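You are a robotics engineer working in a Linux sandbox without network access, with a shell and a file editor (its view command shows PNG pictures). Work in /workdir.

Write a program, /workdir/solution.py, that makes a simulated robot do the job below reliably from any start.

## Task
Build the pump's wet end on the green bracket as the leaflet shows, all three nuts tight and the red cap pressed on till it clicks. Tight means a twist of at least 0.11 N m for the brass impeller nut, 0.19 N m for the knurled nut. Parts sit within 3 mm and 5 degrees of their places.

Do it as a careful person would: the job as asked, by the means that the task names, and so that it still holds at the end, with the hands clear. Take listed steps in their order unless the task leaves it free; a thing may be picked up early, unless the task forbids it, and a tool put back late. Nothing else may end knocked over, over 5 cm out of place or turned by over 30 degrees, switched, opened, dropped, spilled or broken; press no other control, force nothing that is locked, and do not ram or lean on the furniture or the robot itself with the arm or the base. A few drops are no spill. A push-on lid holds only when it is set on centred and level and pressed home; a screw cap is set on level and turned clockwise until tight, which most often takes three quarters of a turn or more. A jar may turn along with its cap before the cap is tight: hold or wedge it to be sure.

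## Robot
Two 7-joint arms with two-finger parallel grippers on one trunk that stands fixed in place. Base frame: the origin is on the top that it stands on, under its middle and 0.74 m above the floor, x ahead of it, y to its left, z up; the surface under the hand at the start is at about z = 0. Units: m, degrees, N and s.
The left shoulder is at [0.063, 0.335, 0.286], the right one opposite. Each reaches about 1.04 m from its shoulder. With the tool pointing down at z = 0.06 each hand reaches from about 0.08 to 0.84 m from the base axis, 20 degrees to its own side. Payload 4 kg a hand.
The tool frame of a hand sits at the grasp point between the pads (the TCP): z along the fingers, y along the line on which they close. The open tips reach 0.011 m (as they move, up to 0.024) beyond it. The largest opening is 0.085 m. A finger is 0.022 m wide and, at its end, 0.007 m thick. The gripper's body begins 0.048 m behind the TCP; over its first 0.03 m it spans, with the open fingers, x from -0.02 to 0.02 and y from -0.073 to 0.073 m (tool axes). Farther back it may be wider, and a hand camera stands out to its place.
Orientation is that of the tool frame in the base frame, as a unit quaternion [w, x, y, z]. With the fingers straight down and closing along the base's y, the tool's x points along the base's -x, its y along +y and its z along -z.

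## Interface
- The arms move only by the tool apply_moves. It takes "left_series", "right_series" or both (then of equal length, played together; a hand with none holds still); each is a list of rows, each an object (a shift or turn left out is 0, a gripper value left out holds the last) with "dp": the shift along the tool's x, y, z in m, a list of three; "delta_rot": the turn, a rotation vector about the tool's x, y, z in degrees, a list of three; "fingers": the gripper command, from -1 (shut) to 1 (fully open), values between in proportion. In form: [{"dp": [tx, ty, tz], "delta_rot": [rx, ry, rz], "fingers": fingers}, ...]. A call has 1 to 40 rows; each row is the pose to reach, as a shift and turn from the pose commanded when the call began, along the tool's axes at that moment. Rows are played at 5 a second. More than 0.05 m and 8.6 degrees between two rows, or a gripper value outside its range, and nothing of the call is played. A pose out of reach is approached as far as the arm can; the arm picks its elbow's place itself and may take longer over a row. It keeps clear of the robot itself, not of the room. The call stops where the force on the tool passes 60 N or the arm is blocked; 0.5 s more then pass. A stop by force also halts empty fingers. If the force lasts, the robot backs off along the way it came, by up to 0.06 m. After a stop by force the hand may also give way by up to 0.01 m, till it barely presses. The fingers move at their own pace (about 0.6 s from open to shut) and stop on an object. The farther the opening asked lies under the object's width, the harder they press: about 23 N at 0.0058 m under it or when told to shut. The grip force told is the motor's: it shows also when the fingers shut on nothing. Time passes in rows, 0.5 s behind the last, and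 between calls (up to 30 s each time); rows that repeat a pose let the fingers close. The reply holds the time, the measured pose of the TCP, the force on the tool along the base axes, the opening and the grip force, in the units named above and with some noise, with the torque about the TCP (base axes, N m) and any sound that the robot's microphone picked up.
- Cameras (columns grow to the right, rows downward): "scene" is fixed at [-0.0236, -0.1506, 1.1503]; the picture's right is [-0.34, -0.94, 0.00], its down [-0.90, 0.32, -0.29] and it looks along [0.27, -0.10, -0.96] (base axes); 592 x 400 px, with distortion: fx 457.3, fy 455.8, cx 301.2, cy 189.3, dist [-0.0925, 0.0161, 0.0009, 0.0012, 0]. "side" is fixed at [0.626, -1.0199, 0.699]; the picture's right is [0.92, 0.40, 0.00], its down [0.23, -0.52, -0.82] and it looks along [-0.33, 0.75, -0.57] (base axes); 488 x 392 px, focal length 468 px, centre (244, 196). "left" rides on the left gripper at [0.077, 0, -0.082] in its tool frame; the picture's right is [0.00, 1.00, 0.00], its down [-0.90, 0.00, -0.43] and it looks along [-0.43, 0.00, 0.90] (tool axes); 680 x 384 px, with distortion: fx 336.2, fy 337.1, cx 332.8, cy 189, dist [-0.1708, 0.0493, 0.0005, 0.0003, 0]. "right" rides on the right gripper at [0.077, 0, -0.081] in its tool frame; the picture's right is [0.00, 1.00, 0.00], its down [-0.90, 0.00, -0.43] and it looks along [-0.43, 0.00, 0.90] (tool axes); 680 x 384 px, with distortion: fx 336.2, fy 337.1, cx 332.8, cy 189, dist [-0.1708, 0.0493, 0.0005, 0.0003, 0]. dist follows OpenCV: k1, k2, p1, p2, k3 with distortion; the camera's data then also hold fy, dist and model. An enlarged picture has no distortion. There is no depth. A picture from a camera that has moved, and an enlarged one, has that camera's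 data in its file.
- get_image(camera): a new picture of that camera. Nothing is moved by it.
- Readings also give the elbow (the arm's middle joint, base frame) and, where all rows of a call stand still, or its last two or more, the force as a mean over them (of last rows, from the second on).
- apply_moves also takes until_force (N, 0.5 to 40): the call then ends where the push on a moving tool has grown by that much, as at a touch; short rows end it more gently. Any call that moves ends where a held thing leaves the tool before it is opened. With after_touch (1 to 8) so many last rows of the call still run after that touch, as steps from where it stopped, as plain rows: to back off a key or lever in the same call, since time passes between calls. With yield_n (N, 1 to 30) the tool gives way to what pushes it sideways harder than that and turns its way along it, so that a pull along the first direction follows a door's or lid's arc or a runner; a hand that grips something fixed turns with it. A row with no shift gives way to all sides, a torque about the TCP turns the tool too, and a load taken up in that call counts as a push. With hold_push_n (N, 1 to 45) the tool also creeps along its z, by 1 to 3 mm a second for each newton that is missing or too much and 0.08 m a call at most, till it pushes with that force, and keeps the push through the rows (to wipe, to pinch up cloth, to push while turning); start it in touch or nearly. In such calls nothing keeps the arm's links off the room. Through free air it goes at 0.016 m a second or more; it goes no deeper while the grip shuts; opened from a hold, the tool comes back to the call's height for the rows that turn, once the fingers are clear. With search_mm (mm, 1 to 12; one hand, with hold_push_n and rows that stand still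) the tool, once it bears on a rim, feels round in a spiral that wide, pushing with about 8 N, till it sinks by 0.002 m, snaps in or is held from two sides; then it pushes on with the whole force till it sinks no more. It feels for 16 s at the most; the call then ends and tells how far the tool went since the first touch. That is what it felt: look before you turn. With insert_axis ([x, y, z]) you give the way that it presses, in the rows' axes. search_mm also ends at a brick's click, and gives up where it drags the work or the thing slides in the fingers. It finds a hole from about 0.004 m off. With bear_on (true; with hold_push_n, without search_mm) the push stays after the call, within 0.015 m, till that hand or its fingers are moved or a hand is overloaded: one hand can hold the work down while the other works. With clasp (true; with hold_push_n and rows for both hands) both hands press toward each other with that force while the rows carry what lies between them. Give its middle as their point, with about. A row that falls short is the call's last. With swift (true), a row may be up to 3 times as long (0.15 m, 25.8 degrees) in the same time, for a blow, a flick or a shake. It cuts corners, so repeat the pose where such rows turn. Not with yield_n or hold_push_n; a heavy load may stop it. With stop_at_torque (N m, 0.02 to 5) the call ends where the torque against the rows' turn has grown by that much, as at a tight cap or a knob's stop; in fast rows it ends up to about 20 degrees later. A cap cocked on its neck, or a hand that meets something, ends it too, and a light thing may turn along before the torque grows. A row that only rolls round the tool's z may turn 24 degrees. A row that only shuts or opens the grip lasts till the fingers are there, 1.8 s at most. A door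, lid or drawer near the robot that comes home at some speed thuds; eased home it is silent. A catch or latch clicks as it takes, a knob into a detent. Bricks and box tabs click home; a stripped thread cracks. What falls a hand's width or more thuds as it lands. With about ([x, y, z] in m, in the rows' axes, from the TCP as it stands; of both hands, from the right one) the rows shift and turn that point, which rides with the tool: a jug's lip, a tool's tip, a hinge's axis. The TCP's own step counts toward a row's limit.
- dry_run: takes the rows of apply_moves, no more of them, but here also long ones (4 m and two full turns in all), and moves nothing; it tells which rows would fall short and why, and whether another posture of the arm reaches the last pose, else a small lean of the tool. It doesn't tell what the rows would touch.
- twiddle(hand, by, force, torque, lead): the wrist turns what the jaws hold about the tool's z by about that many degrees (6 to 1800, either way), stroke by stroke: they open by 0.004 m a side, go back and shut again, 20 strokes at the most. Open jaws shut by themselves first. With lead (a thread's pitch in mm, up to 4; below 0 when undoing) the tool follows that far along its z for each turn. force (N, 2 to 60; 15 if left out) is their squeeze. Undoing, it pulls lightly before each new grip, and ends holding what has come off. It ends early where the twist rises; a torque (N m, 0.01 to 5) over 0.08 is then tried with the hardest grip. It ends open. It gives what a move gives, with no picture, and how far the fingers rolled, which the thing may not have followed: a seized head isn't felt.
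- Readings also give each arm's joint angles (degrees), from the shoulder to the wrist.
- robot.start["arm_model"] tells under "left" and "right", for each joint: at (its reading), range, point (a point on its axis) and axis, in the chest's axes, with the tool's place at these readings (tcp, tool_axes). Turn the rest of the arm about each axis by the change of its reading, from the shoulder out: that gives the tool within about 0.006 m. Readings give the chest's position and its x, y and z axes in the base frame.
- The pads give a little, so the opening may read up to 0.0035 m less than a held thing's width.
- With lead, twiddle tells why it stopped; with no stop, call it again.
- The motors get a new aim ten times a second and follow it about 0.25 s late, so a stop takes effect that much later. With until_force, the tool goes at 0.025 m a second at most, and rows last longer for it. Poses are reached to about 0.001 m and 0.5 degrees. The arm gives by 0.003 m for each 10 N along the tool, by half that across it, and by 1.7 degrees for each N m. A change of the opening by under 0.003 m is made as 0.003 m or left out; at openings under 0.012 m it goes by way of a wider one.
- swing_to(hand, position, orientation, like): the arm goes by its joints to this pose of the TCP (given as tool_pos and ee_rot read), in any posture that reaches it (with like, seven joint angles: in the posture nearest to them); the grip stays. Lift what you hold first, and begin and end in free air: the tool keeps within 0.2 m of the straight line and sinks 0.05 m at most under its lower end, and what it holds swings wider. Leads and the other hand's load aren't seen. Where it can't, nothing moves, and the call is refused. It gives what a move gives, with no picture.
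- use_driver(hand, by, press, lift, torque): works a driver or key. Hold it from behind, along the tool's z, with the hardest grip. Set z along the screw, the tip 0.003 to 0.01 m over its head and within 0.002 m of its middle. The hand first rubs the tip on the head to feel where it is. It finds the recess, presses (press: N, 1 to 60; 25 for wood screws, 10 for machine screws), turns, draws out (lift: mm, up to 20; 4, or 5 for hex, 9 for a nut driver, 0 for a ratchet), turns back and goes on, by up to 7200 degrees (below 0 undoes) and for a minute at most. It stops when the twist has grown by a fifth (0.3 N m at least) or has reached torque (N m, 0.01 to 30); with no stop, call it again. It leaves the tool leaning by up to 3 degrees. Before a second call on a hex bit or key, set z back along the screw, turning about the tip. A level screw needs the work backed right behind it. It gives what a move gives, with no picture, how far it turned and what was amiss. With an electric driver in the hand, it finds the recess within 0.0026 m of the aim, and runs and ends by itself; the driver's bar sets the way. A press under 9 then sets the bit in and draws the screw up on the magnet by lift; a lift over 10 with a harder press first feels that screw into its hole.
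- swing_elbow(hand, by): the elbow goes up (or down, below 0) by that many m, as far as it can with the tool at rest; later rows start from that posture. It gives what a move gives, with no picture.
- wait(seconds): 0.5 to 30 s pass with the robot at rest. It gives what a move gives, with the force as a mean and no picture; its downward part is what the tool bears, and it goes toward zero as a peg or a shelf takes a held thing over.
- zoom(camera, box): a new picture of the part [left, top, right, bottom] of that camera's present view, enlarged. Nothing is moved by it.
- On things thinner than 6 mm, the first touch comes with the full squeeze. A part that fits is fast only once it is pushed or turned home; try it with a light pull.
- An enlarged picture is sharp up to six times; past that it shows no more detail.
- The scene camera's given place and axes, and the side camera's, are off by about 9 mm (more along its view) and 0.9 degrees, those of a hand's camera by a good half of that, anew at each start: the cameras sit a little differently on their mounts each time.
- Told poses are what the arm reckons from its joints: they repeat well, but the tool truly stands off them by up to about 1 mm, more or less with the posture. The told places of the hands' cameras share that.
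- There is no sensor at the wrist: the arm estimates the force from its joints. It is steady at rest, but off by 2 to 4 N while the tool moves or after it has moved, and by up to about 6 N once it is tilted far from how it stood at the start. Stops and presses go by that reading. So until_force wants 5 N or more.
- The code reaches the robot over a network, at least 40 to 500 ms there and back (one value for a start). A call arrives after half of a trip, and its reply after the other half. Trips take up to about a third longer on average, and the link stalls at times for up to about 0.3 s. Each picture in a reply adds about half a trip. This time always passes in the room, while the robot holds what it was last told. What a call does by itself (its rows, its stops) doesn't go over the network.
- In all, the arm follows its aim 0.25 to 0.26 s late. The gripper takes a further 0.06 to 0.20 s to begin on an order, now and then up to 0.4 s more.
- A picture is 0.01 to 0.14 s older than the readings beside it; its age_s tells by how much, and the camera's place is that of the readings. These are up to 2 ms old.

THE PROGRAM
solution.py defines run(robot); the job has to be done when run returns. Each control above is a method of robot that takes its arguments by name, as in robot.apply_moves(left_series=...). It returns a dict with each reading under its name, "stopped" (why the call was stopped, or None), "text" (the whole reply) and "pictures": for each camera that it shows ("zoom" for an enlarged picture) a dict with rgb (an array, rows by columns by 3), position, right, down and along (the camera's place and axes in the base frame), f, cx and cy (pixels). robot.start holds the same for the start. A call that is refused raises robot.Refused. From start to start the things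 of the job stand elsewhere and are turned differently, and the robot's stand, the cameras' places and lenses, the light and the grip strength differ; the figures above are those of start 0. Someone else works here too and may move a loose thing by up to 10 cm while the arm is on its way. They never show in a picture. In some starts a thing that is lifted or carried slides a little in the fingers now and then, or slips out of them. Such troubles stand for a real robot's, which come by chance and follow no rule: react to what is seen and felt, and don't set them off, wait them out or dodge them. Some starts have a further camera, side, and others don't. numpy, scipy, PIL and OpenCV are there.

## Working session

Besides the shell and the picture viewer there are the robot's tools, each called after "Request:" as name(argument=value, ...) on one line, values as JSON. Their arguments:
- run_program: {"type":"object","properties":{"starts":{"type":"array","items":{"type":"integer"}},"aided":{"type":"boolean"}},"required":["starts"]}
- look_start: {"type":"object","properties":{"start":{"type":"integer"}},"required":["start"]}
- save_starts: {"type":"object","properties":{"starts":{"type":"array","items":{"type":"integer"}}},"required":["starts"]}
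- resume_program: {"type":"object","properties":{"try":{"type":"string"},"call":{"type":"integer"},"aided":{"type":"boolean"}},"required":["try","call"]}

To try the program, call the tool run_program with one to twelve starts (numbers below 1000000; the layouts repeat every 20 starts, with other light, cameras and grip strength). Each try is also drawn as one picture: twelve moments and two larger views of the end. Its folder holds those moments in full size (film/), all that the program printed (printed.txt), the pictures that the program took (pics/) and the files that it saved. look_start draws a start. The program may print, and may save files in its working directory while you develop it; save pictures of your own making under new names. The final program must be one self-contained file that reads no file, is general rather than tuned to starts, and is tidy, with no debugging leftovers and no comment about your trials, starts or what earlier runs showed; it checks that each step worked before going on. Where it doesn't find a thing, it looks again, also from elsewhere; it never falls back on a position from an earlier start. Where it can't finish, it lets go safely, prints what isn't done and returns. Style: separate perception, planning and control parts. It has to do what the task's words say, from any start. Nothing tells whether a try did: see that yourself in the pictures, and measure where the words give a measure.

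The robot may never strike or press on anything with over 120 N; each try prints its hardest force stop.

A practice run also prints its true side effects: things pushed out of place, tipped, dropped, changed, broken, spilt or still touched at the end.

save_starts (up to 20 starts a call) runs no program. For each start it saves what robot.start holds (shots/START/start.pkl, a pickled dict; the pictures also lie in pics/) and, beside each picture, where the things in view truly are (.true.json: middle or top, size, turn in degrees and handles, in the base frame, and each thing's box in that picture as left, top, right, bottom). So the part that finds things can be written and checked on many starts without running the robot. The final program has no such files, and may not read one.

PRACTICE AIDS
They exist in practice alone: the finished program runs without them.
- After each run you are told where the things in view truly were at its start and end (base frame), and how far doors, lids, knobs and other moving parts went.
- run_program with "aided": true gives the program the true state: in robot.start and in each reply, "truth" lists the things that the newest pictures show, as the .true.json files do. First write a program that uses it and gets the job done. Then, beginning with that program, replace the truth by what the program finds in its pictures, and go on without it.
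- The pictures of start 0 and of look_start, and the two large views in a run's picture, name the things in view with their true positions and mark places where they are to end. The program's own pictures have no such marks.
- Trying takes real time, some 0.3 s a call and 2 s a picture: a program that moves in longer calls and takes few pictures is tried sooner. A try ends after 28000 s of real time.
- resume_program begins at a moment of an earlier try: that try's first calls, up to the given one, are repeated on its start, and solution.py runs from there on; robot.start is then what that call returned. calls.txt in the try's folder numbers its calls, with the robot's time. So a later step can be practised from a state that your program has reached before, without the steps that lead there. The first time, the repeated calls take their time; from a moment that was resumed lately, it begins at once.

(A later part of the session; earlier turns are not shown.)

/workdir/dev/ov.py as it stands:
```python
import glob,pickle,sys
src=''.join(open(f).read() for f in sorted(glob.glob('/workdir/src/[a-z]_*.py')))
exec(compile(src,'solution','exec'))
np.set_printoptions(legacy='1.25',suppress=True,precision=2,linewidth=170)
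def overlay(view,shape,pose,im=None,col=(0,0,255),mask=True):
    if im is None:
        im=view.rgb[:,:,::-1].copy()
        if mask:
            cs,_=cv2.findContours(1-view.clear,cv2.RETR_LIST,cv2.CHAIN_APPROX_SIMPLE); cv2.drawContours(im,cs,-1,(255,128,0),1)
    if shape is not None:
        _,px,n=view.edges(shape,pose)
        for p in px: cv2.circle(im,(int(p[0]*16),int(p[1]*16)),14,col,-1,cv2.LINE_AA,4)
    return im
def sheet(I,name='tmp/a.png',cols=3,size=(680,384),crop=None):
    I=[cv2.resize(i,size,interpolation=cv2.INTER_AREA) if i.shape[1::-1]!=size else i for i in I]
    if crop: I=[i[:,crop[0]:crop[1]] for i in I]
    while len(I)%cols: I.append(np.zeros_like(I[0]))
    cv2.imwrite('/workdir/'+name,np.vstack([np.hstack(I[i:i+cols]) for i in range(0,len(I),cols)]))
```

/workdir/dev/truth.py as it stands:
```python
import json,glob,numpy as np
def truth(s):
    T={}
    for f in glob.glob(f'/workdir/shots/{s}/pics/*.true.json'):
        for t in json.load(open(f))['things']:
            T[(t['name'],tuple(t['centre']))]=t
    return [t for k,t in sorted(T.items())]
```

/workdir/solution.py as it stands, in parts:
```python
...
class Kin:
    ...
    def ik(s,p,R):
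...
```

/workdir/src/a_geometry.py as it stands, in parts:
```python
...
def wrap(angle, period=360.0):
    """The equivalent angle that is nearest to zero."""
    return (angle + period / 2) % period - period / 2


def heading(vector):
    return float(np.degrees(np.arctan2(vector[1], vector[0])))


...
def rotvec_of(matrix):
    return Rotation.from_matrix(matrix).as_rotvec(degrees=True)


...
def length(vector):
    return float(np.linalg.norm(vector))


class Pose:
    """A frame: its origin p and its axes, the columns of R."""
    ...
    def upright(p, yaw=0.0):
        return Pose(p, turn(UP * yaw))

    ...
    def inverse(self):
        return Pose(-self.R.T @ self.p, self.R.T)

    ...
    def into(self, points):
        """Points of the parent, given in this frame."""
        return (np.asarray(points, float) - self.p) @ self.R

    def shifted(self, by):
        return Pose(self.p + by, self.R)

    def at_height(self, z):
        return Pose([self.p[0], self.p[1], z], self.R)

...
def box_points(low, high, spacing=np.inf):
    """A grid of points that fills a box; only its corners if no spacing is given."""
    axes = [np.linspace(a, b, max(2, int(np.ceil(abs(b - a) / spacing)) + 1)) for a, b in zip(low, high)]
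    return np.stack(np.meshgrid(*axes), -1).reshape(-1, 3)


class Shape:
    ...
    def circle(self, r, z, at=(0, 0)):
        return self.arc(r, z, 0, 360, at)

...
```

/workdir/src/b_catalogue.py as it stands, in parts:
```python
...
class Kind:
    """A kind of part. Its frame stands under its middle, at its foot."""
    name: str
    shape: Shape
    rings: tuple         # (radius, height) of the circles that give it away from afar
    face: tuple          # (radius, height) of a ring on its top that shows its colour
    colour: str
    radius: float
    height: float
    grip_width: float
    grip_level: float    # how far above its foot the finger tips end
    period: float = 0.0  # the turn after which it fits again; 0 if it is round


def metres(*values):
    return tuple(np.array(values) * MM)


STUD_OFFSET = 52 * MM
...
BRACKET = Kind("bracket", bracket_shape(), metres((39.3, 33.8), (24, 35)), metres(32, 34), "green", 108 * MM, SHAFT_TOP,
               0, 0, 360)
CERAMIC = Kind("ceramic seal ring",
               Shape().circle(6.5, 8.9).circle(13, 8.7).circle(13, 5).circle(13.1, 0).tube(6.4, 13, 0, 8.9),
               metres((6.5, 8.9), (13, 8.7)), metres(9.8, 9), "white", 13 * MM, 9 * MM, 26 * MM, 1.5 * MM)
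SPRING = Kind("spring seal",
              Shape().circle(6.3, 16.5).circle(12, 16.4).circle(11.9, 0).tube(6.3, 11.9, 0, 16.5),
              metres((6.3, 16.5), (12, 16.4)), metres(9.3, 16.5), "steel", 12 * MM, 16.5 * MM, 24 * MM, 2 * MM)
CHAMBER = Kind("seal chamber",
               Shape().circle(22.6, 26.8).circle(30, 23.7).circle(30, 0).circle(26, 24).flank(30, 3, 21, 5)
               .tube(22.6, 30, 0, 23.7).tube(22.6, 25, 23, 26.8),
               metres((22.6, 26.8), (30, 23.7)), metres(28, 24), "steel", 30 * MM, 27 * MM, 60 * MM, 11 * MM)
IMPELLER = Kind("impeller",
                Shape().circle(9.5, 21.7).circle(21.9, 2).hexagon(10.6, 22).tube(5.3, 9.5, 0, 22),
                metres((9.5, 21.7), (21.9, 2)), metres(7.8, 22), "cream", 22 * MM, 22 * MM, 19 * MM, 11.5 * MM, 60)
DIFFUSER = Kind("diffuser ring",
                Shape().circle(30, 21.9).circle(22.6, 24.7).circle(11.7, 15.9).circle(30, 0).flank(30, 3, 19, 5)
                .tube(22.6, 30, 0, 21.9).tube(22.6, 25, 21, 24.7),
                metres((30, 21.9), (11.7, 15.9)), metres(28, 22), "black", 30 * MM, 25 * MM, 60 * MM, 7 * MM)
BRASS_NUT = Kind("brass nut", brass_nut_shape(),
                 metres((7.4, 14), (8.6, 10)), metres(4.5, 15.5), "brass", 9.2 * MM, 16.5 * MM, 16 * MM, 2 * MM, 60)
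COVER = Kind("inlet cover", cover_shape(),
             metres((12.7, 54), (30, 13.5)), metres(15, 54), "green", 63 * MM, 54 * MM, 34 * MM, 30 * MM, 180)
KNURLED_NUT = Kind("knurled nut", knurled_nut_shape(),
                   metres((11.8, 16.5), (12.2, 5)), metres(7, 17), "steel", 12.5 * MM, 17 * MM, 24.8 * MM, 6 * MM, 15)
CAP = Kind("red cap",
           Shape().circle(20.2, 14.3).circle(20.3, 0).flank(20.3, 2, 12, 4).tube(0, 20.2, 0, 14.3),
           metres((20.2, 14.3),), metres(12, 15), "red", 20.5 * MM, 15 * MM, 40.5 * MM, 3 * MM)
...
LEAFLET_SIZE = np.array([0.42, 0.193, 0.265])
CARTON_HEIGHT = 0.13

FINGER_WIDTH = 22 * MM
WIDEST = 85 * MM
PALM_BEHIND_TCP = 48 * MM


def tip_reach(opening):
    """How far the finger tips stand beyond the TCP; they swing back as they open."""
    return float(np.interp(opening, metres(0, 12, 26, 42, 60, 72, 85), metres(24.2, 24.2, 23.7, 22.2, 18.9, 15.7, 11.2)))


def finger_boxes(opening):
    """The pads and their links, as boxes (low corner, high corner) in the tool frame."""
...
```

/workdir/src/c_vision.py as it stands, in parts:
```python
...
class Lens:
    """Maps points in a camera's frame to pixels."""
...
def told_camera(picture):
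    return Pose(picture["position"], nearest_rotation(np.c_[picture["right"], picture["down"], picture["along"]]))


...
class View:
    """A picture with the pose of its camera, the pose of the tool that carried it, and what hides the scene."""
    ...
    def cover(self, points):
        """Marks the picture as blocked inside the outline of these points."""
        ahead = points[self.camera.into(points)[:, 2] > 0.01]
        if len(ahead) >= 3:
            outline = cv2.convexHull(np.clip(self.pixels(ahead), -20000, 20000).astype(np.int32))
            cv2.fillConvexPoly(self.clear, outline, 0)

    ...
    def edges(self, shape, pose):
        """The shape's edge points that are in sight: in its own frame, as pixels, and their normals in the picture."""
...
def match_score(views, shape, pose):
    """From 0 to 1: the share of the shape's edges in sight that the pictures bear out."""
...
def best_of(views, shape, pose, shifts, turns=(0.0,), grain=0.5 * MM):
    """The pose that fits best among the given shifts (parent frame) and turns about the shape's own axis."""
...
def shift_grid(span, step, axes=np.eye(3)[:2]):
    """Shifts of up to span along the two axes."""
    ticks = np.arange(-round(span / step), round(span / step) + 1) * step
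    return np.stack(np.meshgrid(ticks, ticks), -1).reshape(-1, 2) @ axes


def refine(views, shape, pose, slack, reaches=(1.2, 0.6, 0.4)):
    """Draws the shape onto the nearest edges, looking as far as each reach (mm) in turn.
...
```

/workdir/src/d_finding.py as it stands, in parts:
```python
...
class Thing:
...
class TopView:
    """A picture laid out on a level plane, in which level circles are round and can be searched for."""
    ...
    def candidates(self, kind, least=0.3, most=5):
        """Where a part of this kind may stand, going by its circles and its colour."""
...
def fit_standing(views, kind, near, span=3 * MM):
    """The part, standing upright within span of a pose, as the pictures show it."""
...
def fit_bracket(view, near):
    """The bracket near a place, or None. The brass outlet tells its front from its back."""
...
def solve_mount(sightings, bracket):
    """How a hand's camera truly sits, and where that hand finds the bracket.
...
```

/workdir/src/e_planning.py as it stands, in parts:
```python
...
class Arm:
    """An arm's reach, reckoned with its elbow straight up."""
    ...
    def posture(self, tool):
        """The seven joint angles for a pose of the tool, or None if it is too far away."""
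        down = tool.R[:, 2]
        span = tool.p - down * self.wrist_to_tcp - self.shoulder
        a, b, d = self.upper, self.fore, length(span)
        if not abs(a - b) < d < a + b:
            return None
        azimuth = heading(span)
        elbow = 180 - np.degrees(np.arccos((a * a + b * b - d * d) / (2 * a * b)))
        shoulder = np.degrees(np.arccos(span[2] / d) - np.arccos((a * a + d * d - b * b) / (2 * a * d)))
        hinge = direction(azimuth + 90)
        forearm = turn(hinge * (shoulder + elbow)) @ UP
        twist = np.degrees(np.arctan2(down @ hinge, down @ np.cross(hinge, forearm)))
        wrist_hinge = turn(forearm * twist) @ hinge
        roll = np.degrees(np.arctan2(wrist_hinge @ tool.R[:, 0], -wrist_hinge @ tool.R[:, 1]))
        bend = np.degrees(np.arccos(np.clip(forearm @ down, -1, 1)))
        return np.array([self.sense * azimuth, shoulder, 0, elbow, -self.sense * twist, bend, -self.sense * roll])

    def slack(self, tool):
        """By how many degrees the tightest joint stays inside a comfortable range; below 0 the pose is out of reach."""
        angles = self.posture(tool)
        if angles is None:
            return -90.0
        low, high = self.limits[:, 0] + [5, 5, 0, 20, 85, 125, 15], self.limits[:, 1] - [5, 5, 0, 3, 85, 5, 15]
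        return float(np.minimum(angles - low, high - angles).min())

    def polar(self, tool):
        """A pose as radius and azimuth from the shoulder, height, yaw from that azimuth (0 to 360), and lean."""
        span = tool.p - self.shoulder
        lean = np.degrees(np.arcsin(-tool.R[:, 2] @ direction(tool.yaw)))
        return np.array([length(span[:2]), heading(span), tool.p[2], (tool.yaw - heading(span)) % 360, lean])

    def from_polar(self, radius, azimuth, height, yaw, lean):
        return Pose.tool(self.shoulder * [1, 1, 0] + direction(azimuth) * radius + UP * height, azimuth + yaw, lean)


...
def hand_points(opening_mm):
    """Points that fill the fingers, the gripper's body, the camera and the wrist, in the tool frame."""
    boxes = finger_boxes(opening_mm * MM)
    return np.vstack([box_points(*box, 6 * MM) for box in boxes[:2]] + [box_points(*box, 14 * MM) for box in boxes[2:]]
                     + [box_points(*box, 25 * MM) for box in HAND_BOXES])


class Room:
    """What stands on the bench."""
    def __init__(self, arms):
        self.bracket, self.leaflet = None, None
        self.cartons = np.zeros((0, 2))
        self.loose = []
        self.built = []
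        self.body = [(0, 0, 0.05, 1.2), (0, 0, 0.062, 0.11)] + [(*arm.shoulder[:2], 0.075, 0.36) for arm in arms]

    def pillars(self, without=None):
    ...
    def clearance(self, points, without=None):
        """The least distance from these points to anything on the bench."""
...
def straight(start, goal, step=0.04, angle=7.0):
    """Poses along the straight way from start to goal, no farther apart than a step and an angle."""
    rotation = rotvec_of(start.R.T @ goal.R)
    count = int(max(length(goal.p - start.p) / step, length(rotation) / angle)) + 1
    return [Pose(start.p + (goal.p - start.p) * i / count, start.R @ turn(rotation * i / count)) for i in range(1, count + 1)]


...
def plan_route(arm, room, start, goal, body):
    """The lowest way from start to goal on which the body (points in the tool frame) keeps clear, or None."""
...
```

View /workdir/tmp/a.png

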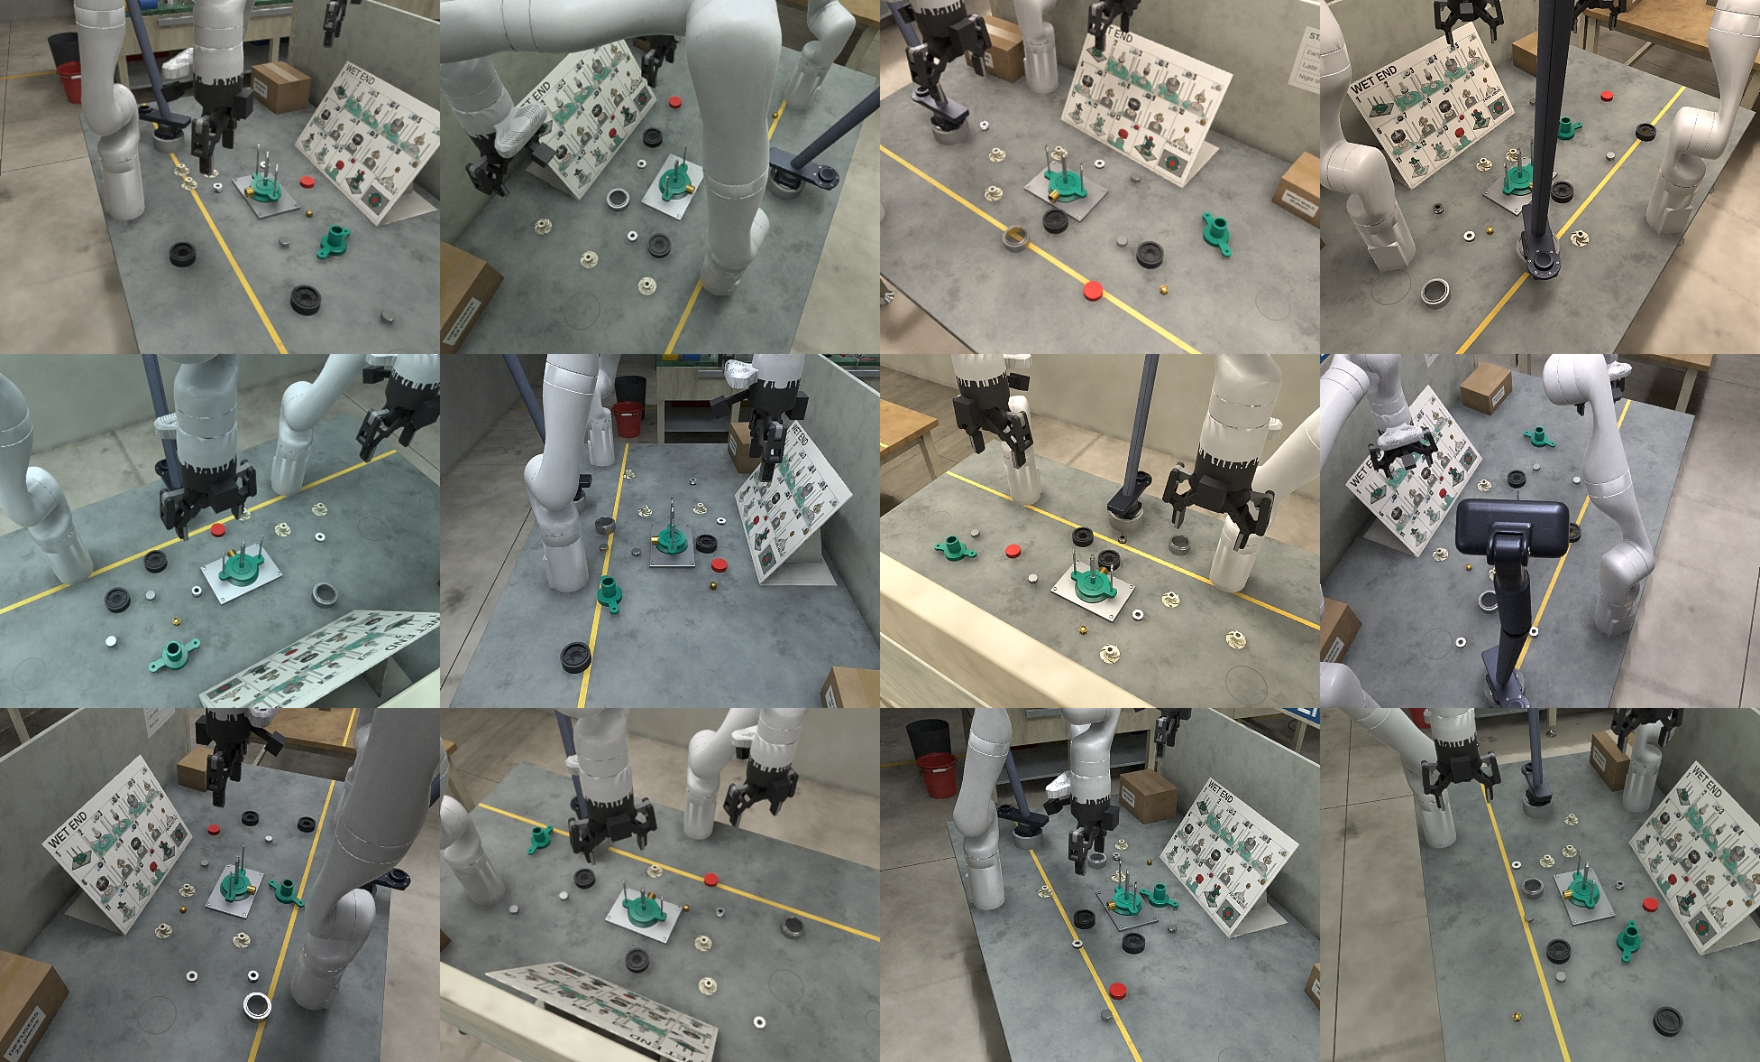

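```bash
cd /workdir; python - <<'EOF'
p='/workdir/src/b_catalogue.py'; s=open(p).read()
s=s.replace('''    period: float = 0.0  # the turn after which it fits again; 0 if it is round
''','''    period: float = 0.0  # the turn after which it fits again; 0 if it is round

    @property
    def pillars(self):
        """Its body as upright cylinders: x, y, radius and top."""
        return [(x, y, outer, top) for x, y, _, outer, _, top in self.shape.tubes] + [(0, 0, self.rings[-1][0], self.rings[-1][1])]
''')
s=s.replace('''CARTON_HEIGHT = 0.13
''','''CARTON_HEIGHT = 0.13
WALL_HEIGHT = 0.42
PLATE_SIZE = np.array([0.18, 0.12, 0.012])
''')
s=s.replace('''PALM_BEHIND_TCP = 48 * MM
''','''PALM_BEHIND_TCP = 48 * MM
HAND_BOXES = (((-0.02, -0.073, -0.078), (0.02, 0.073, -PALM_BEHIND_TCP)),  # the gripper's knuckles
              ((-0.038, -0.045, -0.15), (0.038, 0.045, -0.078)),           # its body
              ((0.038, -0.03, -0.125), (0.115, 0.03, -0.065)),             # the camera
              ((0.038, -0.055, -0.2), (0.1, 0.055, -0.125)),               # the housing over it
              ((-0.04, -0.04, -0.35), (0.04, 0.04, -0.15)))                # the wrist
''')
open(p,'w').write(s)
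p='/workdir/src/e_planning.py'; s=open(p).read()
s=s.replace('''        self.body = [(0, 0, 0.05, 1.2), (0, 0, 0.062, 0.11)] + [(*arm.shoulder[:2], 0.075, 0.36) for arm in arms]
''','''        self.body = [(0, 0, 0.05, 0.11), (-0.01, 0, 0.025, 1.2)] + [(*arm.shoulder[:2], 0.075, 0.36) for arm in arms]
''')
open(p,'w').write(s)
EOF
cat > src/f_hands.py <<'EOF'
# ======================================================================================
# Control: the hands
# ======================================================================================

class Trouble(Exception):
    """A step did not work out."""


class Link:
    """The line to the robot, with its latest readings."""

    def __init__(self, robot):
        self.robot, self.readings = robot, robot.start

    def call(self, name, **arguments):
        try:
            reply = getattr(self.robot, name)(**arguments)
        except self.robot.Refused as refusal:
            raise Trouble(f"the robot refused {name}: {refusal}") from refusal
        if "left_tool_pos" in reply:
            self.readings = reply
        return reply


class Hand:
    """One arm with its gripper and its camera."""

    def __init__(self, link, side):
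        self.link, self.side, self.arm = link, side, Arm(link.readings, side)
        picture = link.readings["pictures"][side]
        self.lens = Lens(picture)
        self.told_mount = self.pose.inverse() @ told_camera(picture)
        self.mount_error = Pose()
        self.bracket = None        # where this hand finds the bracket
        self.aim = self.pose       # the pose last commanded
        self.opening = WIDEST      # the opening last commanded
        self.held = None           # a Thing, its pose in the tool frame

    def reading(self, name):
        return self.link.readings[f"{self.side}_{name}"]

    @property
    def pose(self):
        w, x, y, z = self.reading("ee_rot")
        return Pose(self.reading("tool_pos"), Rotation.from_quat([x, y, z, w]).as_matrix())

    @property
    def width(self):
        return self.reading("grip_width")

    @property
    def mount(self):
        return self.told_mount @ self.mount_error

    def rows(self, poses):
        steps = [self.aim.inverse() @ pose for pose in poses]
        fingers = float(np.clip(2 * self.opening / WIDEST - 1, -1, 1))
        return {f"{self.side}_series": [{"dp": step.p.tolist(), "delta_rot": rotvec_of(step.R).tolist(), "fingers": fingers}
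                                        for step in steps]}

    def follow(self, poses, rest=0, **options):
        """Moves through the poses and rests for so many rows. Returns why it was stopped, or None."""
        poses = list(poses) + [poses[-1]] * rest
        while poses:
            count = 1
            while count < min(40, len(poses)) and length(rotvec_of(self.aim.R.T @ poses[count].R)) < 170:
                count += 1
            reply = self.link.call("apply_moves", **self.rows(poses[:count]), **options)
            self.aim, poses = poses[count - 1], poses[count:]
            if reply["stopped"] or length(self.pose.p - self.aim.p) > 0.015:
                self.aim = self.pose
                return reply["stopped"] or "the arm fell short"
        return None

    def move(self, goal, rest=0, step=0.04, **options):
        return self.follow(straight(self.aim, goal, step), rest, **options)

    def set_opening(self, opening):
        self.opening = opening
        self.follow([self.aim], rest=1)

    def can_follow(self, poses):
        poses = poses[len(poses) % 2 == 0::2] if len(poses) > 40 else poses
        return "fall short" not in self.link.call("dry_run", **self.rows(poses[-40:]))["text"]

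    def view_of(self, picture):
        """A picture of this hand's camera, with the fingers marked as hiding what lies behind them."""
        camera = told_camera(picture) @ self.mount_error
        view = View(picture, camera, camera @ self.mount.inverse())
        for low, high in finger_boxes(self.width):
            view.cover(view.tool.out(box_points(np.minimum(low, high) - MM, np.maximum(low, high) + MM)))
        return view

    def look(self, points=None):
        """A view of everything ahead, or an enlarged one of these points."""
        if points is None:
            return self.view_of(self.link.call("get_image", camera=self.side)["pictures"][self.side])
        pixels = self.lens.pixels((self.pose @ self.mount).into(points))
        return self.zoom(zoom_box(pixels, self.lens.size))

    def zoom(self, box):
        return self.view_of(self.link.call("zoom", camera=self.side, box=box)["pictures"]["zoom"])
EOF
cat >> src/c_vision.py <<'EOF'
def zoom_box(pixels, size, most=6.0):
    """The part of a picture, shaped like the whole, that holds these pixels and is enlarged so many times at most."""
    low, high = pixels.min(0), pixels.max(0)
    half = size / 2 * np.clip(((high - low) / size).max(), 1 / most, 1)
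    middle = np.clip((low + high) / 2, half, size - half)
    return [int(round(value)) for value in (*(middle - half), *(middle + half))]


EOF
cat > dev/build.sh <<'EOF'
#!/bin/bash
# usage: build.sh [dev footer files...]
cd /workdir; cat src/[a-z]_*.py "$@" > solution.py; python -m py_compile solution.py && wc -l solution.py
EOF
chmod +x dev/build.sh
cat > dev/dbg.py <<'EOF'

# ---- dev only ----
import pickle, time, traceback
np.set_printoptions(legacy='1.25', suppress=True, precision=2, linewidth=200)
LOG = []
def overlay(view, shape, pose, im=None, col=(0, 0, 255)):
    if im is None:
        im = view.rgb[:, :, ::-1].copy()
        cs, _ = cv2.findContours(1 - view.clear, cv2.RETR_LIST, cv2.CHAIN_APPROX_SIMPLE); cv2.drawContours(im, cs, -1, (255, 128, 0), 1)
    if shape is not None:
        _, px, n = view.edges(shape, pose)
        for p in px: cv2.circle(im, (int(p[0] * 16), int(p[1] * 16)), 14, col, -1, cv2.LINE_AA, 4)
    return im
def short(h):
    r = h.link.readings; s = h.side
    return f"t={r['time']} p={h.pose.p*1e3} yaw={h.pose.yaw:.1f} F={r[s+'_force']} Tz={r[s+'_ft_torque'][2]} w={h.width} gf={r[s+'_grip_force']} q={np.round(r[s+'_joint angles']).astype(int).tolist()}"
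def extra(reply):
    return {k: v for k, v in reply.items() if not k.startswith(('left_', 'right_', 'chest')) and k not in ('text', 'pictures', 'truth', 'time', 'arm_model') and v is not None}
def pack(tag, view, **more):
    l = view.lens
    LOG.append(dict(tag=tag, rgb=view.rgb, focal=l.focal, centre=l.centre, bend=l.bend, camera=(view.camera.p, view.camera.R),
                    tool=(view.tool.p, view.tool.R) if view.tool else None, clear=np.packbits(view.clear), **more))
def save():
    pickle.dump(LOG, open('log.pkl', 'wb'))
EOF
cat > dev/p5.py <<'EOF'
def travel(h, room, goal, rest=3):
    r = plan_route(h.arm, room, h.aim, goal, hand_points(int(h.opening*1000) if h.held is None else int(h.width*1000)) if h.held is None else np.vstack([hand_points(int(h.width*1000)), h.held.pose.out(h.held.kind.shape.points)]))
    assert r is not None, 'no route'
    s = h.follow(r, rest)
    if s: print('  STOP', s)
    q = np.array(h.reading('joint angles'))
    if abs(q[2]) > 25:
        print('  elbow', short(h)); rep = h.link.call('swing_elbow', hand=h.side, by=0.3); print('  ->', short(h), extra(rep))
def eye_pose(h, point, yaw, lean, dist, off=(0, 0)):
    cam = Pose.tool([0, 0, 0], yaw, lean) @ h.mount
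    return Pose.tool(point - cam.out([off[0], off[1], dist]), yaw, lean)
def calibrate(h, room):
    b = room.bracket; az = heading(b.p - h.arm.shoulder); S = []
    for rel, lean in ((180, 0), (120, -15), (240, -15), (200, -30)):
        travel(h, room, eye_pose(h, b.out([0, 0, .06]), az + rel, lean, 0.29, (0, -0.03)), 4)
        v = h.look(b.out(box_points((-.075, -.06, 0), (.075, .06, .14))))
        p = best_of([v], BRACKET.shape, b, shift_grid(.015, .001), (-2, 0, 2), .001)
        p = refine([v], BRACKET.shape, p, [3, 3, 3, 1.5, 1.5, 2], (2, 1.2, .6, .4))
        print('cal', p.p*1e3, round(p.yaw, 1), round(p.tilt, 2), round(match_score([v], BRACKET.shape, p), 2), short(h)); pack('cal', v, pose=(p.p, p.R))
        S.append((v.camera, v.camera.inverse() @ p))
    h.mount_error, h.bracket, res = solve_mount(S, b)
    print('mount', h.mount_error.p*1e3, rotvec_of(h.mount_error.R), h.bracket.p*1e3, h.bracket.yaw, res*1e3)
    room.bracket = h.bracket
def pick(h, room, thing, yaw):
    k = thing.kind
    h.opening = k.grip_width + .012
    g = lambda t, yaw: Pose.tool(t.pose.p*[1,1,0] + UP*(k.grip_level + tip_reach(k.grip_width)), yaw)
    travel(h, room, g(thing, yaw).shifted(UP*.06), 4)
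    v = h.look(thing.pose.out(box_points((-k.radius-.005,)*2+(0,), (k.radius+.005,)*2+(k.height,))))
    t = fit_standing([v], k, thing.pose); pack('pre '+k.name, v, pose=(t.pose.p, t.pose.R))
    print(k.name, 'seen', (t.pose.p-thing.pose.p)*1e3, round(t.pose.yaw, 1), round(t.score, 2))
    if k is BRASS_NUT: yaw = yaw + wrap(t.pose.yaw - yaw, 60)
    G = g(t, yaw); h.move(G.shifted(UP*.03)); s = h.move(G, rest=2, until_force=8, step=.01); print(' down', s, short(h), (h.pose.p-G.p)*1e3)
    h.set_opening(0); print(' grip', short(h))
    room.loose.remove(thing)
    h.held = Thing(k, h.pose.inverse() @ t.pose)
    h.move(G.shifted(UP*.06))
def inspect(h, tag):
    k = h.held.kind; P = h.pose @ h.held.pose
    v = h.look(P.out(box_points((-k.radius-.004,)*2+(0,), (k.radius+.004,)*2+(k.height,))))
    p = best_of([v], k.shape, P, shift_grid(.003, .0004))
    p = refine([v], k.shape, p, [2, 2, 1, 2, 2, 3 if k.period else 0]); pack(tag+k.name, v, pose=(p.p, p.R))
    H = v.tool.inverse() @ p
    print(' held', H.p*1e3, 'was', h.held.pose.p*1e3, 'tilt', round(p.tilt, 1), 'yaw', round(p.yaw, 1), round(P.yaw, 1), round(match_score([v], k.shape, p), 2))
    h.held.pose = H
def rebracket(h):
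    b = h.bracket
    v = h.look(b.out(box_points((-.07, -.05, 0), (.07, .05, .14))))
    v.cover((h.pose @ h.held.pose).out(h.held.kind.shape.points))
    p = refine([v], BRACKET.shape, b, [1, 1, .5, .2, .2, .3]); pack('hover', v, pose=(p.p, p.R))
    print(' bracket', (p.out([0, 0, .13]) - b.out([0, 0, .13]))*1e3, round(match_score([v], BRACKET.shape, p), 2))
    return Pose.upright(p.out([0, 0, .13]) - UP*.13, p.yaw)
def over(h, seat, yaw_pref):
    k = h.held.kind
    T = Pose.tool([0, 0, 0], yaw_pref)
    if k.period >= 60 and k is not BRASS_NUT:
        T = Pose.tool([0, 0, 0], yaw_pref + wrap(seat.yaw - (T @ h.held.pose).yaw, k.period))
    return T.shifted(seat.p - (T @ h.held.pose).p)
def look_stack(h, room, tag, z):
    b = h.bracket; az = heading(b.p - h.arm.shoulder)
    travel(h, room, eye_pose(h, b.out([0, 0, z]), h.pose.yaw, 20, 0.25, (0, -0.03)), 4)
    pack(tag, h.look(b.out(box_points((-.04, -.04, z-.03), (.04, .04, z+.04)))))
def slide_on(h, room, foot, yaw_pref, seat_yaw=0):
    k = h.held.kind
    seat = lambda b, z: b @ Pose.upright([0, 0, z], seat_yaw)
    travel(h, room, over(h, seat(h.bracket, .147), yaw_pref), 4)
    inspect(h, 'held '); b = rebracket(h)
    T = over(h, seat(b, .142), yaw_pref); h.move(T, rest=2); print(' over', (h.pose.p-T.p)*1e3, short(h))
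    end = over(h, seat(b, foot - .002), yaw_pref); end = end.at_height(max(end.p[2], .0895))
    s = h.move(end, rest=1, until_force=8, step=.01); print(' in', s, 'foot', (h.pose @ h.held.pose).p[2]*1e3, (h.pose.p-end.p)*1e3, short(h), extra(h.link.readings))
    pack('in '+k.name, h.look(b.out(box_points((-.04, -.04, foot-.02), (.04, .04, foot+.05)))))
    h.set_opening(k.grip_width + .012); print(' open', short(h), extra(h.link.readings))
    h.held = None
    pack('open '+k.name, h.look(b.out(box_points((-.04, -.04, foot-.02), (.04, .04, foot+.05)))))
    h.move(h.aim.at_height(.19))
    look_stack(h, room, 'stack '+k.name, foot)
NAMES = {'brass impeller nut': BRASS_NUT, 'ceramic seal ring': CERAMIC, 'diffuser ring': DIFFUSER, 'impeller': IMPELLER, 'inlet cover': COVER, 'knurled nut': KNURLED_NUT, 'red dust cap': CAP, 'spring seal': SPRING, 'steel seal chamber': CHAMBER}
import sys; sys.path.insert(0, '/workdir/dev')
def best_yaw(h, room, t):
    k = t.kind; o = []
    for yaw in range(0, 360, 15):
        G = Pose.tool(t.pose.p + UP*(k.grip_level + tip_reach(k.grip_width)), yaw)
        if min(h.arm.slack(G), h.arm.slack(G.shifted(UP*.06))) > 0:
            o.append((min(.015, room.clearance(G.out(hand_points(int(k.grip_width*1000+12))), t)) - abs(h.arm.polar(G)[3]-180)*1e-5, yaw))
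    return max(o) if o else None
def setup(robot, s, bracket):
    link = Link(robot); H = {x: Hand(link, x) for x in SIDES}; room = Room([h.arm for h in H.values()])
    for t in TRUTH:
        P = Pose.upright([*t['centre'][:2], 0], t['yaw'])
        if t['name'] == 'leaflet': room.leaflet = P
        elif t['name'] in NAMES: room.loose.append(Thing(NAMES[t['name']], P))
    room.bracket = bracket
    return link, H, room
def park(h, room):
    travel(h, room, h.arm.from_polar(.35, -h.arm.sense*100, .46, 180, 0), 0)
def run(robot):
    try: run1(robot)
    except Exception: traceback.print_exc(file=sys.stdout)
    save()
EOF
cat > dev/t4.py <<'EOF'
exec(open('/workdir/dev/ov.py').read())
exec(open('/workdir/dev/p5.py').read())
from truth import truth
for s in range(20):
    d=pickle.load(open(f'shots/{s}/start.pkl','rb'))
    class R: start=d
    TRUTH=truth(s)
    link,H,room=setup(R,s,None)
    bad=[t.kind.name for t in room.loose if not any(best_yaw(h,room,t) for h in H.values())]
    print(s,len(room.loose),bad,[ ''.join(x[0] for x,h in H.items() if best_yaw(h,room,t)) for t in room.loose])
    if s==0:
        for h in H.values():
            import base
            for yaw,lean in ((90,0),(200,20),(150,-25),(270,15)):
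                T=Pose.tool([.4,0,.1],yaw,lean); print(h.arm.posture(T),base.Kin(d,h.side).ik(T.p,T.R)[0],h.arm.polar(T))
EOF
python dev/t4.py
```

```text
0 13 ['diffuser ring'] ['lr', 'lr', '', 'r', 'l', 'l', 'lr', 'r', 'r', 'r', 'lr', 'l', 'r']
[ 44.14  35.87   0.    97.85   0.    46.28 -45.86] [43.99 35.89  0.   97.8   0.01 46.29 46.  ] [  0.47 -44.14   0.1  134.14  -0.  ]
[ 56.7   34.39   0.   106.01  31.72  39.27 101.45] [  56.53   34.41    0.    105.93   31.71   39.26 -101.27] [  0.47 -44.14   0.1  244.14  20.  ]
[41.1  52.23  0.   69.01 -4.7  83.37  9.54] [40.97 52.26  0.   68.95 -4.64 83.4  -9.44] [  0.47 -44.14   0.1  194.14 -25.  ]
[ 50.34  42.86   0.    85.53  10.62  63.66 146.07] [  50.19   42.88    0.     85.48   10.66   63.66 -145.94] [  0.47 -44.14   0.1  314.14  15.  ]
[ 44.14  35.87   0.    97.85  -0.    46.28 134.14] [  43.98   35.88    0.     97.85    0.     46.27 -133.97] [ 0.47 44.14  0.1  45.86 -0.  ]
[ 50.69  29.29   0.   117.14  32.45  18.99  60.17] [ 50.49  29.3    0.   117.09  32.29  18.96 -59.81] [  0.47  44.14   0.1  155.86  20.  ]
[ 30.27  43.67   0.    88.16 -24.24  63.37  46.38] [ 30.13  43.69   0.    88.17 -24.2   63.38 -46.25] [  0.47  44.14   0.1  105.86 -25.  ]
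[ 36.32  32.03   0.   108.75 -22.97  32.3  -72.44] [ 36.15  32.04   0.   108.77 -23.01  32.31  72.65] [  0.47  44.14   0.1  225.86  15.  ]
1 13 ['impeller'] ['l', 'lr', 'r', 'lr', '', 'l', 'l', 'lr', 'lr', 'lr', 'lr', 'r', 'lr']
2 13 ['impeller'] ['lr', 'r', 'l', 'l', 'r', '', 'lr', 'lr', 'lr', 'r', 'lr', 'r', 'r']
3 13 [] ['lr', 'l', 'r', 'lr', 'lr', 'l', 'lr', 'l', 'l', 'lr', 'r', 'l', 'r']
4 13 ['impeller'] ['lr', 'l', 'lr', 'lr', '', 'l', 'lr', 'lr', 'l', 'lr', 'r', 'l', 'l']
5 13 ['diffuser ring'] ['lr', 'r', '', 'lr', 'lr', 'r', 'lr', 'l', 'l', 'l', 'lr', 'lr', 'lr']
6 13 [] ['r', 'r', 'l', 'lr', 'l', 'lr', 'lr', 'r', 'lr', 'r', 'r', 'r', 'lr']
7 13 ['diffuser ring'] ['r', 'r', 'lr', '', 'l', 'lr', 'lr', 'lr', 'l', 'lr', 'lr', 'r', 'r']
8 13 ['impeller'] ['r', 'lr', 'lr', 'l', '', 'lr', 'l', 'lr', 'lr', 'lr', 'r', 'lr', 'lr']
9 13 [] ['lr', 'lr', 'r', 'lr', 'l', 'l', 'l', 'lr', 'lr', 'lr', 'lr', 'lr', 'lr']
10 13 ['brass nut', 'inlet cover'] ['', 'lr', 'lr', 'lr', 'lr', 'lr', 'lr', '', 'lr', 'lr', 'r', 'r', 'lr']
11 13 [] ['r', 'r', 'lr', 'r', 'l', 'lr', 'lr', 'lr', 'l', 'lr', 'r', 'r', 'r']
12 13 [] ['lr', 'r', 'l', 'l', 'r', 'r', 'r', 'lr', 'l', 'l', 'lr', 'lr', 'lr']
13 13 ['diffuser ring', 'inlet cover'] ['r', 'lr', '', 'lr', 'r', 'lr', 'lr', '', 'l', 'l', 'r', 'lr', 'l']
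14 13 ['impeller'] ['lr', 'lr', 'lr', 'lr', 'r', '', 'lr', 'r', 'l', 'lr', 'l', 'lr', 'r']
15 13 [] ['lr', 'lr', 'r', 'r', 'lr', 'lr', 'r', 'r', 'r', 'r', 'lr', 'l', 'lr']
16 13 ['seal chamber'] ['lr', 'l', 'l', 'lr', 'r', 'lr', 'l', 'lr', 'lr', 'lr', 'lr', 'r', '']
17 13 [] ['lr', 'l', 'lr', 'lr', 'r', 'lr', 'lr', 'l', 'l', 'l', 'r', 'lr', 'l']
18 13 [] ['lr', 'r', 'lr', 'r', 'l', 'lr', 'lr', 'lr', 'r', 'r', 'r', 'lr', 'lr']
19 13 ['diffuser ring'] ['r', 'lr', 'lr', '', 'r', 'lr', 'lr', 'lr', 'lr', 'r', 'lr', 'lr', 'lr']
```

```bash
cd /workdir; sed -i 's/bend, -self.sense \* roll\])/bend, self.sense * roll])/' src/e_planning.py
cat > dev/p5run.py <<'EOF'
def find_b(link, H):
    B = []
    for c, p in link.readings['pictures'].items():
        if c == 'side': continue
        v = H[c].view_of(p) if c in H else View(p, told_camera(p))
        for k in TopView(v).candidates(BRACKET, 0.2, 3):
            b = fit_bracket(v, k.pose)
            if b: B.append(b)
    return max(B, key=lambda b: b.score).pose
def fetch(H, room, kind, st):
    t = [t for t in room.loose if t.kind is kind][0]
    o = [(best_yaw(h, room, t)[0] + (0.005 if st.get('h') is h else 0), best_yaw(h, room, t)[1], x) for x, h in H.items() if best_yaw(h, room, t)]
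    _, yaw, x = max(o); h = H[x]
    if st.get('h') is not h:
        if st.get('h'): park(st['h'], room)
        st['h'] = h
    if h.bracket is None: calibrate(h, room)
    pick(h, room, t, yaw); return h
def ins_yaw(h):
    b = h.bracket; az = heading(b.p - h.arm.shoulder)
    return min((b.yaw, b.yaw+180), key=lambda y: abs((y-az) % 360 - 180))
def run1(robot):
    link, H, room = setup(robot, 3, None)
    room.bracket = find_b(link, H); print(room.bracket.p, room.bracket.yaw)
    for h in H.values(): park(h, room)
    st = {}
    for kind, foot in ((CERAMIC, .034), (SPRING, .043), (CHAMBER, .034), (IMPELLER, .059), (DIFFUSER, .058), (IMPELLER, .081), (DIFFUSER, .080), (IMPELLER, .103)):
        h = fetch(H, room, kind, st)
        slide_on(h, room, foot, ins_yaw(h), 30)
    h = fetch(H, room, BRASS_NUT, st)
    travel(h, room, over(h, h.bracket.shifted(UP*.147), ins_yaw(h)), 4)
    inspect(h, 'held '); b = rebracket(h)
    T = over(h, b.shifted(UP*.142), ins_yaw(h)); h.move(T, rest=2); print(' over', (h.pose.p-T.p)*1e3, short(h))
    s = h.move(T.shifted(-UP*.016), rest=1, until_force=6, step=.004); print(' in', s, 'foot', (h.pose @ h.held.pose).p[2]*1e3, short(h)); print(link.readings['text'])
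    pack('in nut', h.look(b.out(box_points((-.03, -.03, .12), (.03, .03, .16)))))
    print('STATE', {x: (g.mount_error.p.tolist(), g.mount_error.R.tolist(), g.bracket.p.tolist(), g.bracket.yaw) for x, g in H.items() if g.bracket}, h.side)
    r = link.call('twiddle', hand=h.side, by=360, force=15, torque=0.15, lead=1.25); print(r['text']); print(extra(r))
    pack('tw nut', h.look(b.out(box_points((-.03, -.03, .12), (.03, .03, .16)))))
EOF
python - <<'EOF'
import sys; sys.path.insert(0,'/workdir/dev')
from truth import truth
open('/workdir/tmp/truth3.py','w').write('TRUTH='+repr([{k:t[k] for k in('name','centre','yaw')} for t in truth(3)])+'\n')
EOF
dev/build.sh dev/dbg.py dev/p5.py dev/p5run.py tmp/truth3.py
```

```text
1083 solution.py
```

Request:
run_program(starts=[3], aided=true)

```text
start 3: the program ran to its end; ended at 330 s after 186 calls; force stops 0; side effects: none; picture: runs/007_start3/film.png
truly, at the start (base frame, m): ceramic seal ring middle [0.455, 0.335, 0.005], turned 121.0 degrees; spring seal middle [0.498, 0.442, 0.008], turned -59.0 degrees; steel seal chamber middle [0.248, 0.34, 0.014], turned 121.0 degrees; impeller middle [0.372, 0.327, 0.011], turned -154.0 degrees; impeller middle [0.182, -0.021, 0.011], turned 35.0 degrees; impeller middle [0.453, 0.204, 0.011], turned 61.0 degrees; diffuser ring middle [0.147, 0.238, 0.013], turned -54.0 degrees; diffuser ring middle [0.31, -0.176, 0.013], turned 176.0 degrees; inlet cover middle [0.217, -0.349, 0.027], turned -174.0 degrees; brass impeller nut middle [0.247, -0.076, 0.008], turned -58.0 degrees; knurled nut middle [0.139, -0.213, 0.009], turned -172.0 degrees; knurled nut middle [0.507, -0.121, 0.009], turned 35.0 degrees; red dust cap middle [0.206, 0.152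, 0.008], turned 171.0 degrees; leaflet middle [0.62, 0.151, 0.133], turned -90.0 degrees; diffuser carton middle [0.64, 0.63, 0.06], turned -86.0 degrees
truly, at the end (base frame, m): ceramic seal ring middle [0.32, 0.1, 0.039], turned -16.0 degrees; spring seal middle [0.32, 0.1, 0.051], turned -166.0 degrees; steel seal chamber middle [0.32, 0.1, 0.048], turned 147.0 degrees; impeller middle [0.32, 0.1, 0.071], turned 89.0 degrees; impeller middle [0.184, -0.025, 0.011], turned 49.0 degrees; impeller middle [0.32, 0.1, 0.093], turned -32.0 degrees; diffuser ring middle [0.1, 0.214, 0.013], turned -55.0 degrees; diffuser ring middle [0.32, 0.1, 0.071], turned 146.0 degrees; inlet cover middle [0.217, -0.349, 0.027], turned -174.0 degrees; brass impeller nut middle [0.32, 0.1, 0.14], turned -59.0 degrees; knurled nut middle [0.139, -0.213, 0.009], turned -172.0 degrees; knurled nut middle [0.507, -0.121, 0.009], turned 35.0 degrees; red dust cap middle [0.206, 0.152, 0.008], turned 171.0 degrees; leaflet middle [0.62, 0.151, 0.133], turned -90.0 degrees

left_ee_rot: [0.0, 0.708, -0.706, -0.001]
left_force: [-1.0, 0.0, 1.2]
left_ft_torque: [-0.08, -0.17, 0.23]
left_grip_width: 0.0158
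left_grip_force: 28.9
left_joint angles: [47.3, 16.8, 7.7, 117.8, -3.1, 45.6, 52.0]
left_elbow: [0.1467, 0.244, 0.688]
right_tool_pos: [-0.002, -0.673, 0.4616]
right_ee_rot: [0.0, -0.642, 0.767, -0.003]
right_force: [-0.8, 2.4, 1.0]
right_ft_torque: [-0.21, -0.17, 0.07]
right_grip_width: 0.0724
right_grip_force: 0.1
right_joint angles: [-43.2, 8.6, 70.3, 73.9, -8.5, 102.9, 11.3]
right_elbow: [0.103, -0.3841, 0.701]
left joints allow a turn about the tool's z of: [210.0, -300.0]
chest position: [-0.0, 0.0001, 0.2859]
chest axes: [[1.0, 0.0, 0.0], [0.0, 1.0, 0.0], [0.0, 0.0, 1.0]]
stopped in row 4 (left hand): the force on the tool changed by as much as was asked; the commanded pose now lies on the row's line, as far along as the tool got
STATE {'left': ([-0.0015182411771482041, 0.00022421124574787332, -0.003656649077837905], [[0.9999973454521577, 0.0022637651792956877, -0.0004294832372713683], [-0.0022627072815066514, 0.9999944439853069, 0.0024478877170144558], [0.0004350222940327441, -0.0024469094241311483, 0.9999969116901681]], [0.3198830996022492, 0.09986098413405957, -0.00014508304035071], -89.82046301872215), 'right': ([0.00027587373315893514, -0.002544930568663838, 0.005620008660411031], [[0.9999676938094834, 0.0072946501598744225, -0.00337630217669106], [-0.007297450416239059, 0.999973038838152, -0.0008178106224755083], [0.003370245505273629, 0.000842422599854415, 0.9999939658664934]], [0.32006799526206386, 0.09966082668306911, -0.00024340788517157477], -89.94964199684735)} left
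time: 329.2
left_tool_pos: [0.3202, 0.0995, 0.1574]
left_ee_rot: [0.001, 0.705, 0.71, 0.001]
left_force: [-0.5, 0.2, 0.1]
left_mean force: [-0.67, 0.17, 0.06]
left_ft_torque: [0.07, 0.04, 0.02]
left_grip_width: 0.0252
left_grip_force: 0.2
left_joint angles: [-9.7, 49.0, -86.3, 116.1, 53.2, 70.6, 171.2]
left_elbow: [0.3669, 0.3939, 0.566]
right_tool_pos: [-0.002, -0.673, 0.4616]
right_ee_rot: [-0.001, -0.642, 0.767, -0.002]
right_force: [-0.6, 2.5, 1.0]
right_mean force: [-0.65, 2.51, 0.97]
right_ft_torque: [-0.24, -0.13, 0.07]
right_grip_width: 0.0724
right_grip_force: 0.1
right_joint angles: [-43.2, 8.6, 70.3, 73.9, -8.5, 102.9, 11.3]
right_elbow: [0.103, -0.3841, 0.701]
chest position: [-0.0, 0.0001, 0.2859]
chest axes: [[1.0, 0.0, 0.0], [0.0, 1.0, 0.0], [0.0, 0.0, 1.0]]
fingers rolled: 360.0
strokes: 3
{'fingers rolled': 360.0, 'strokes': 3}
```

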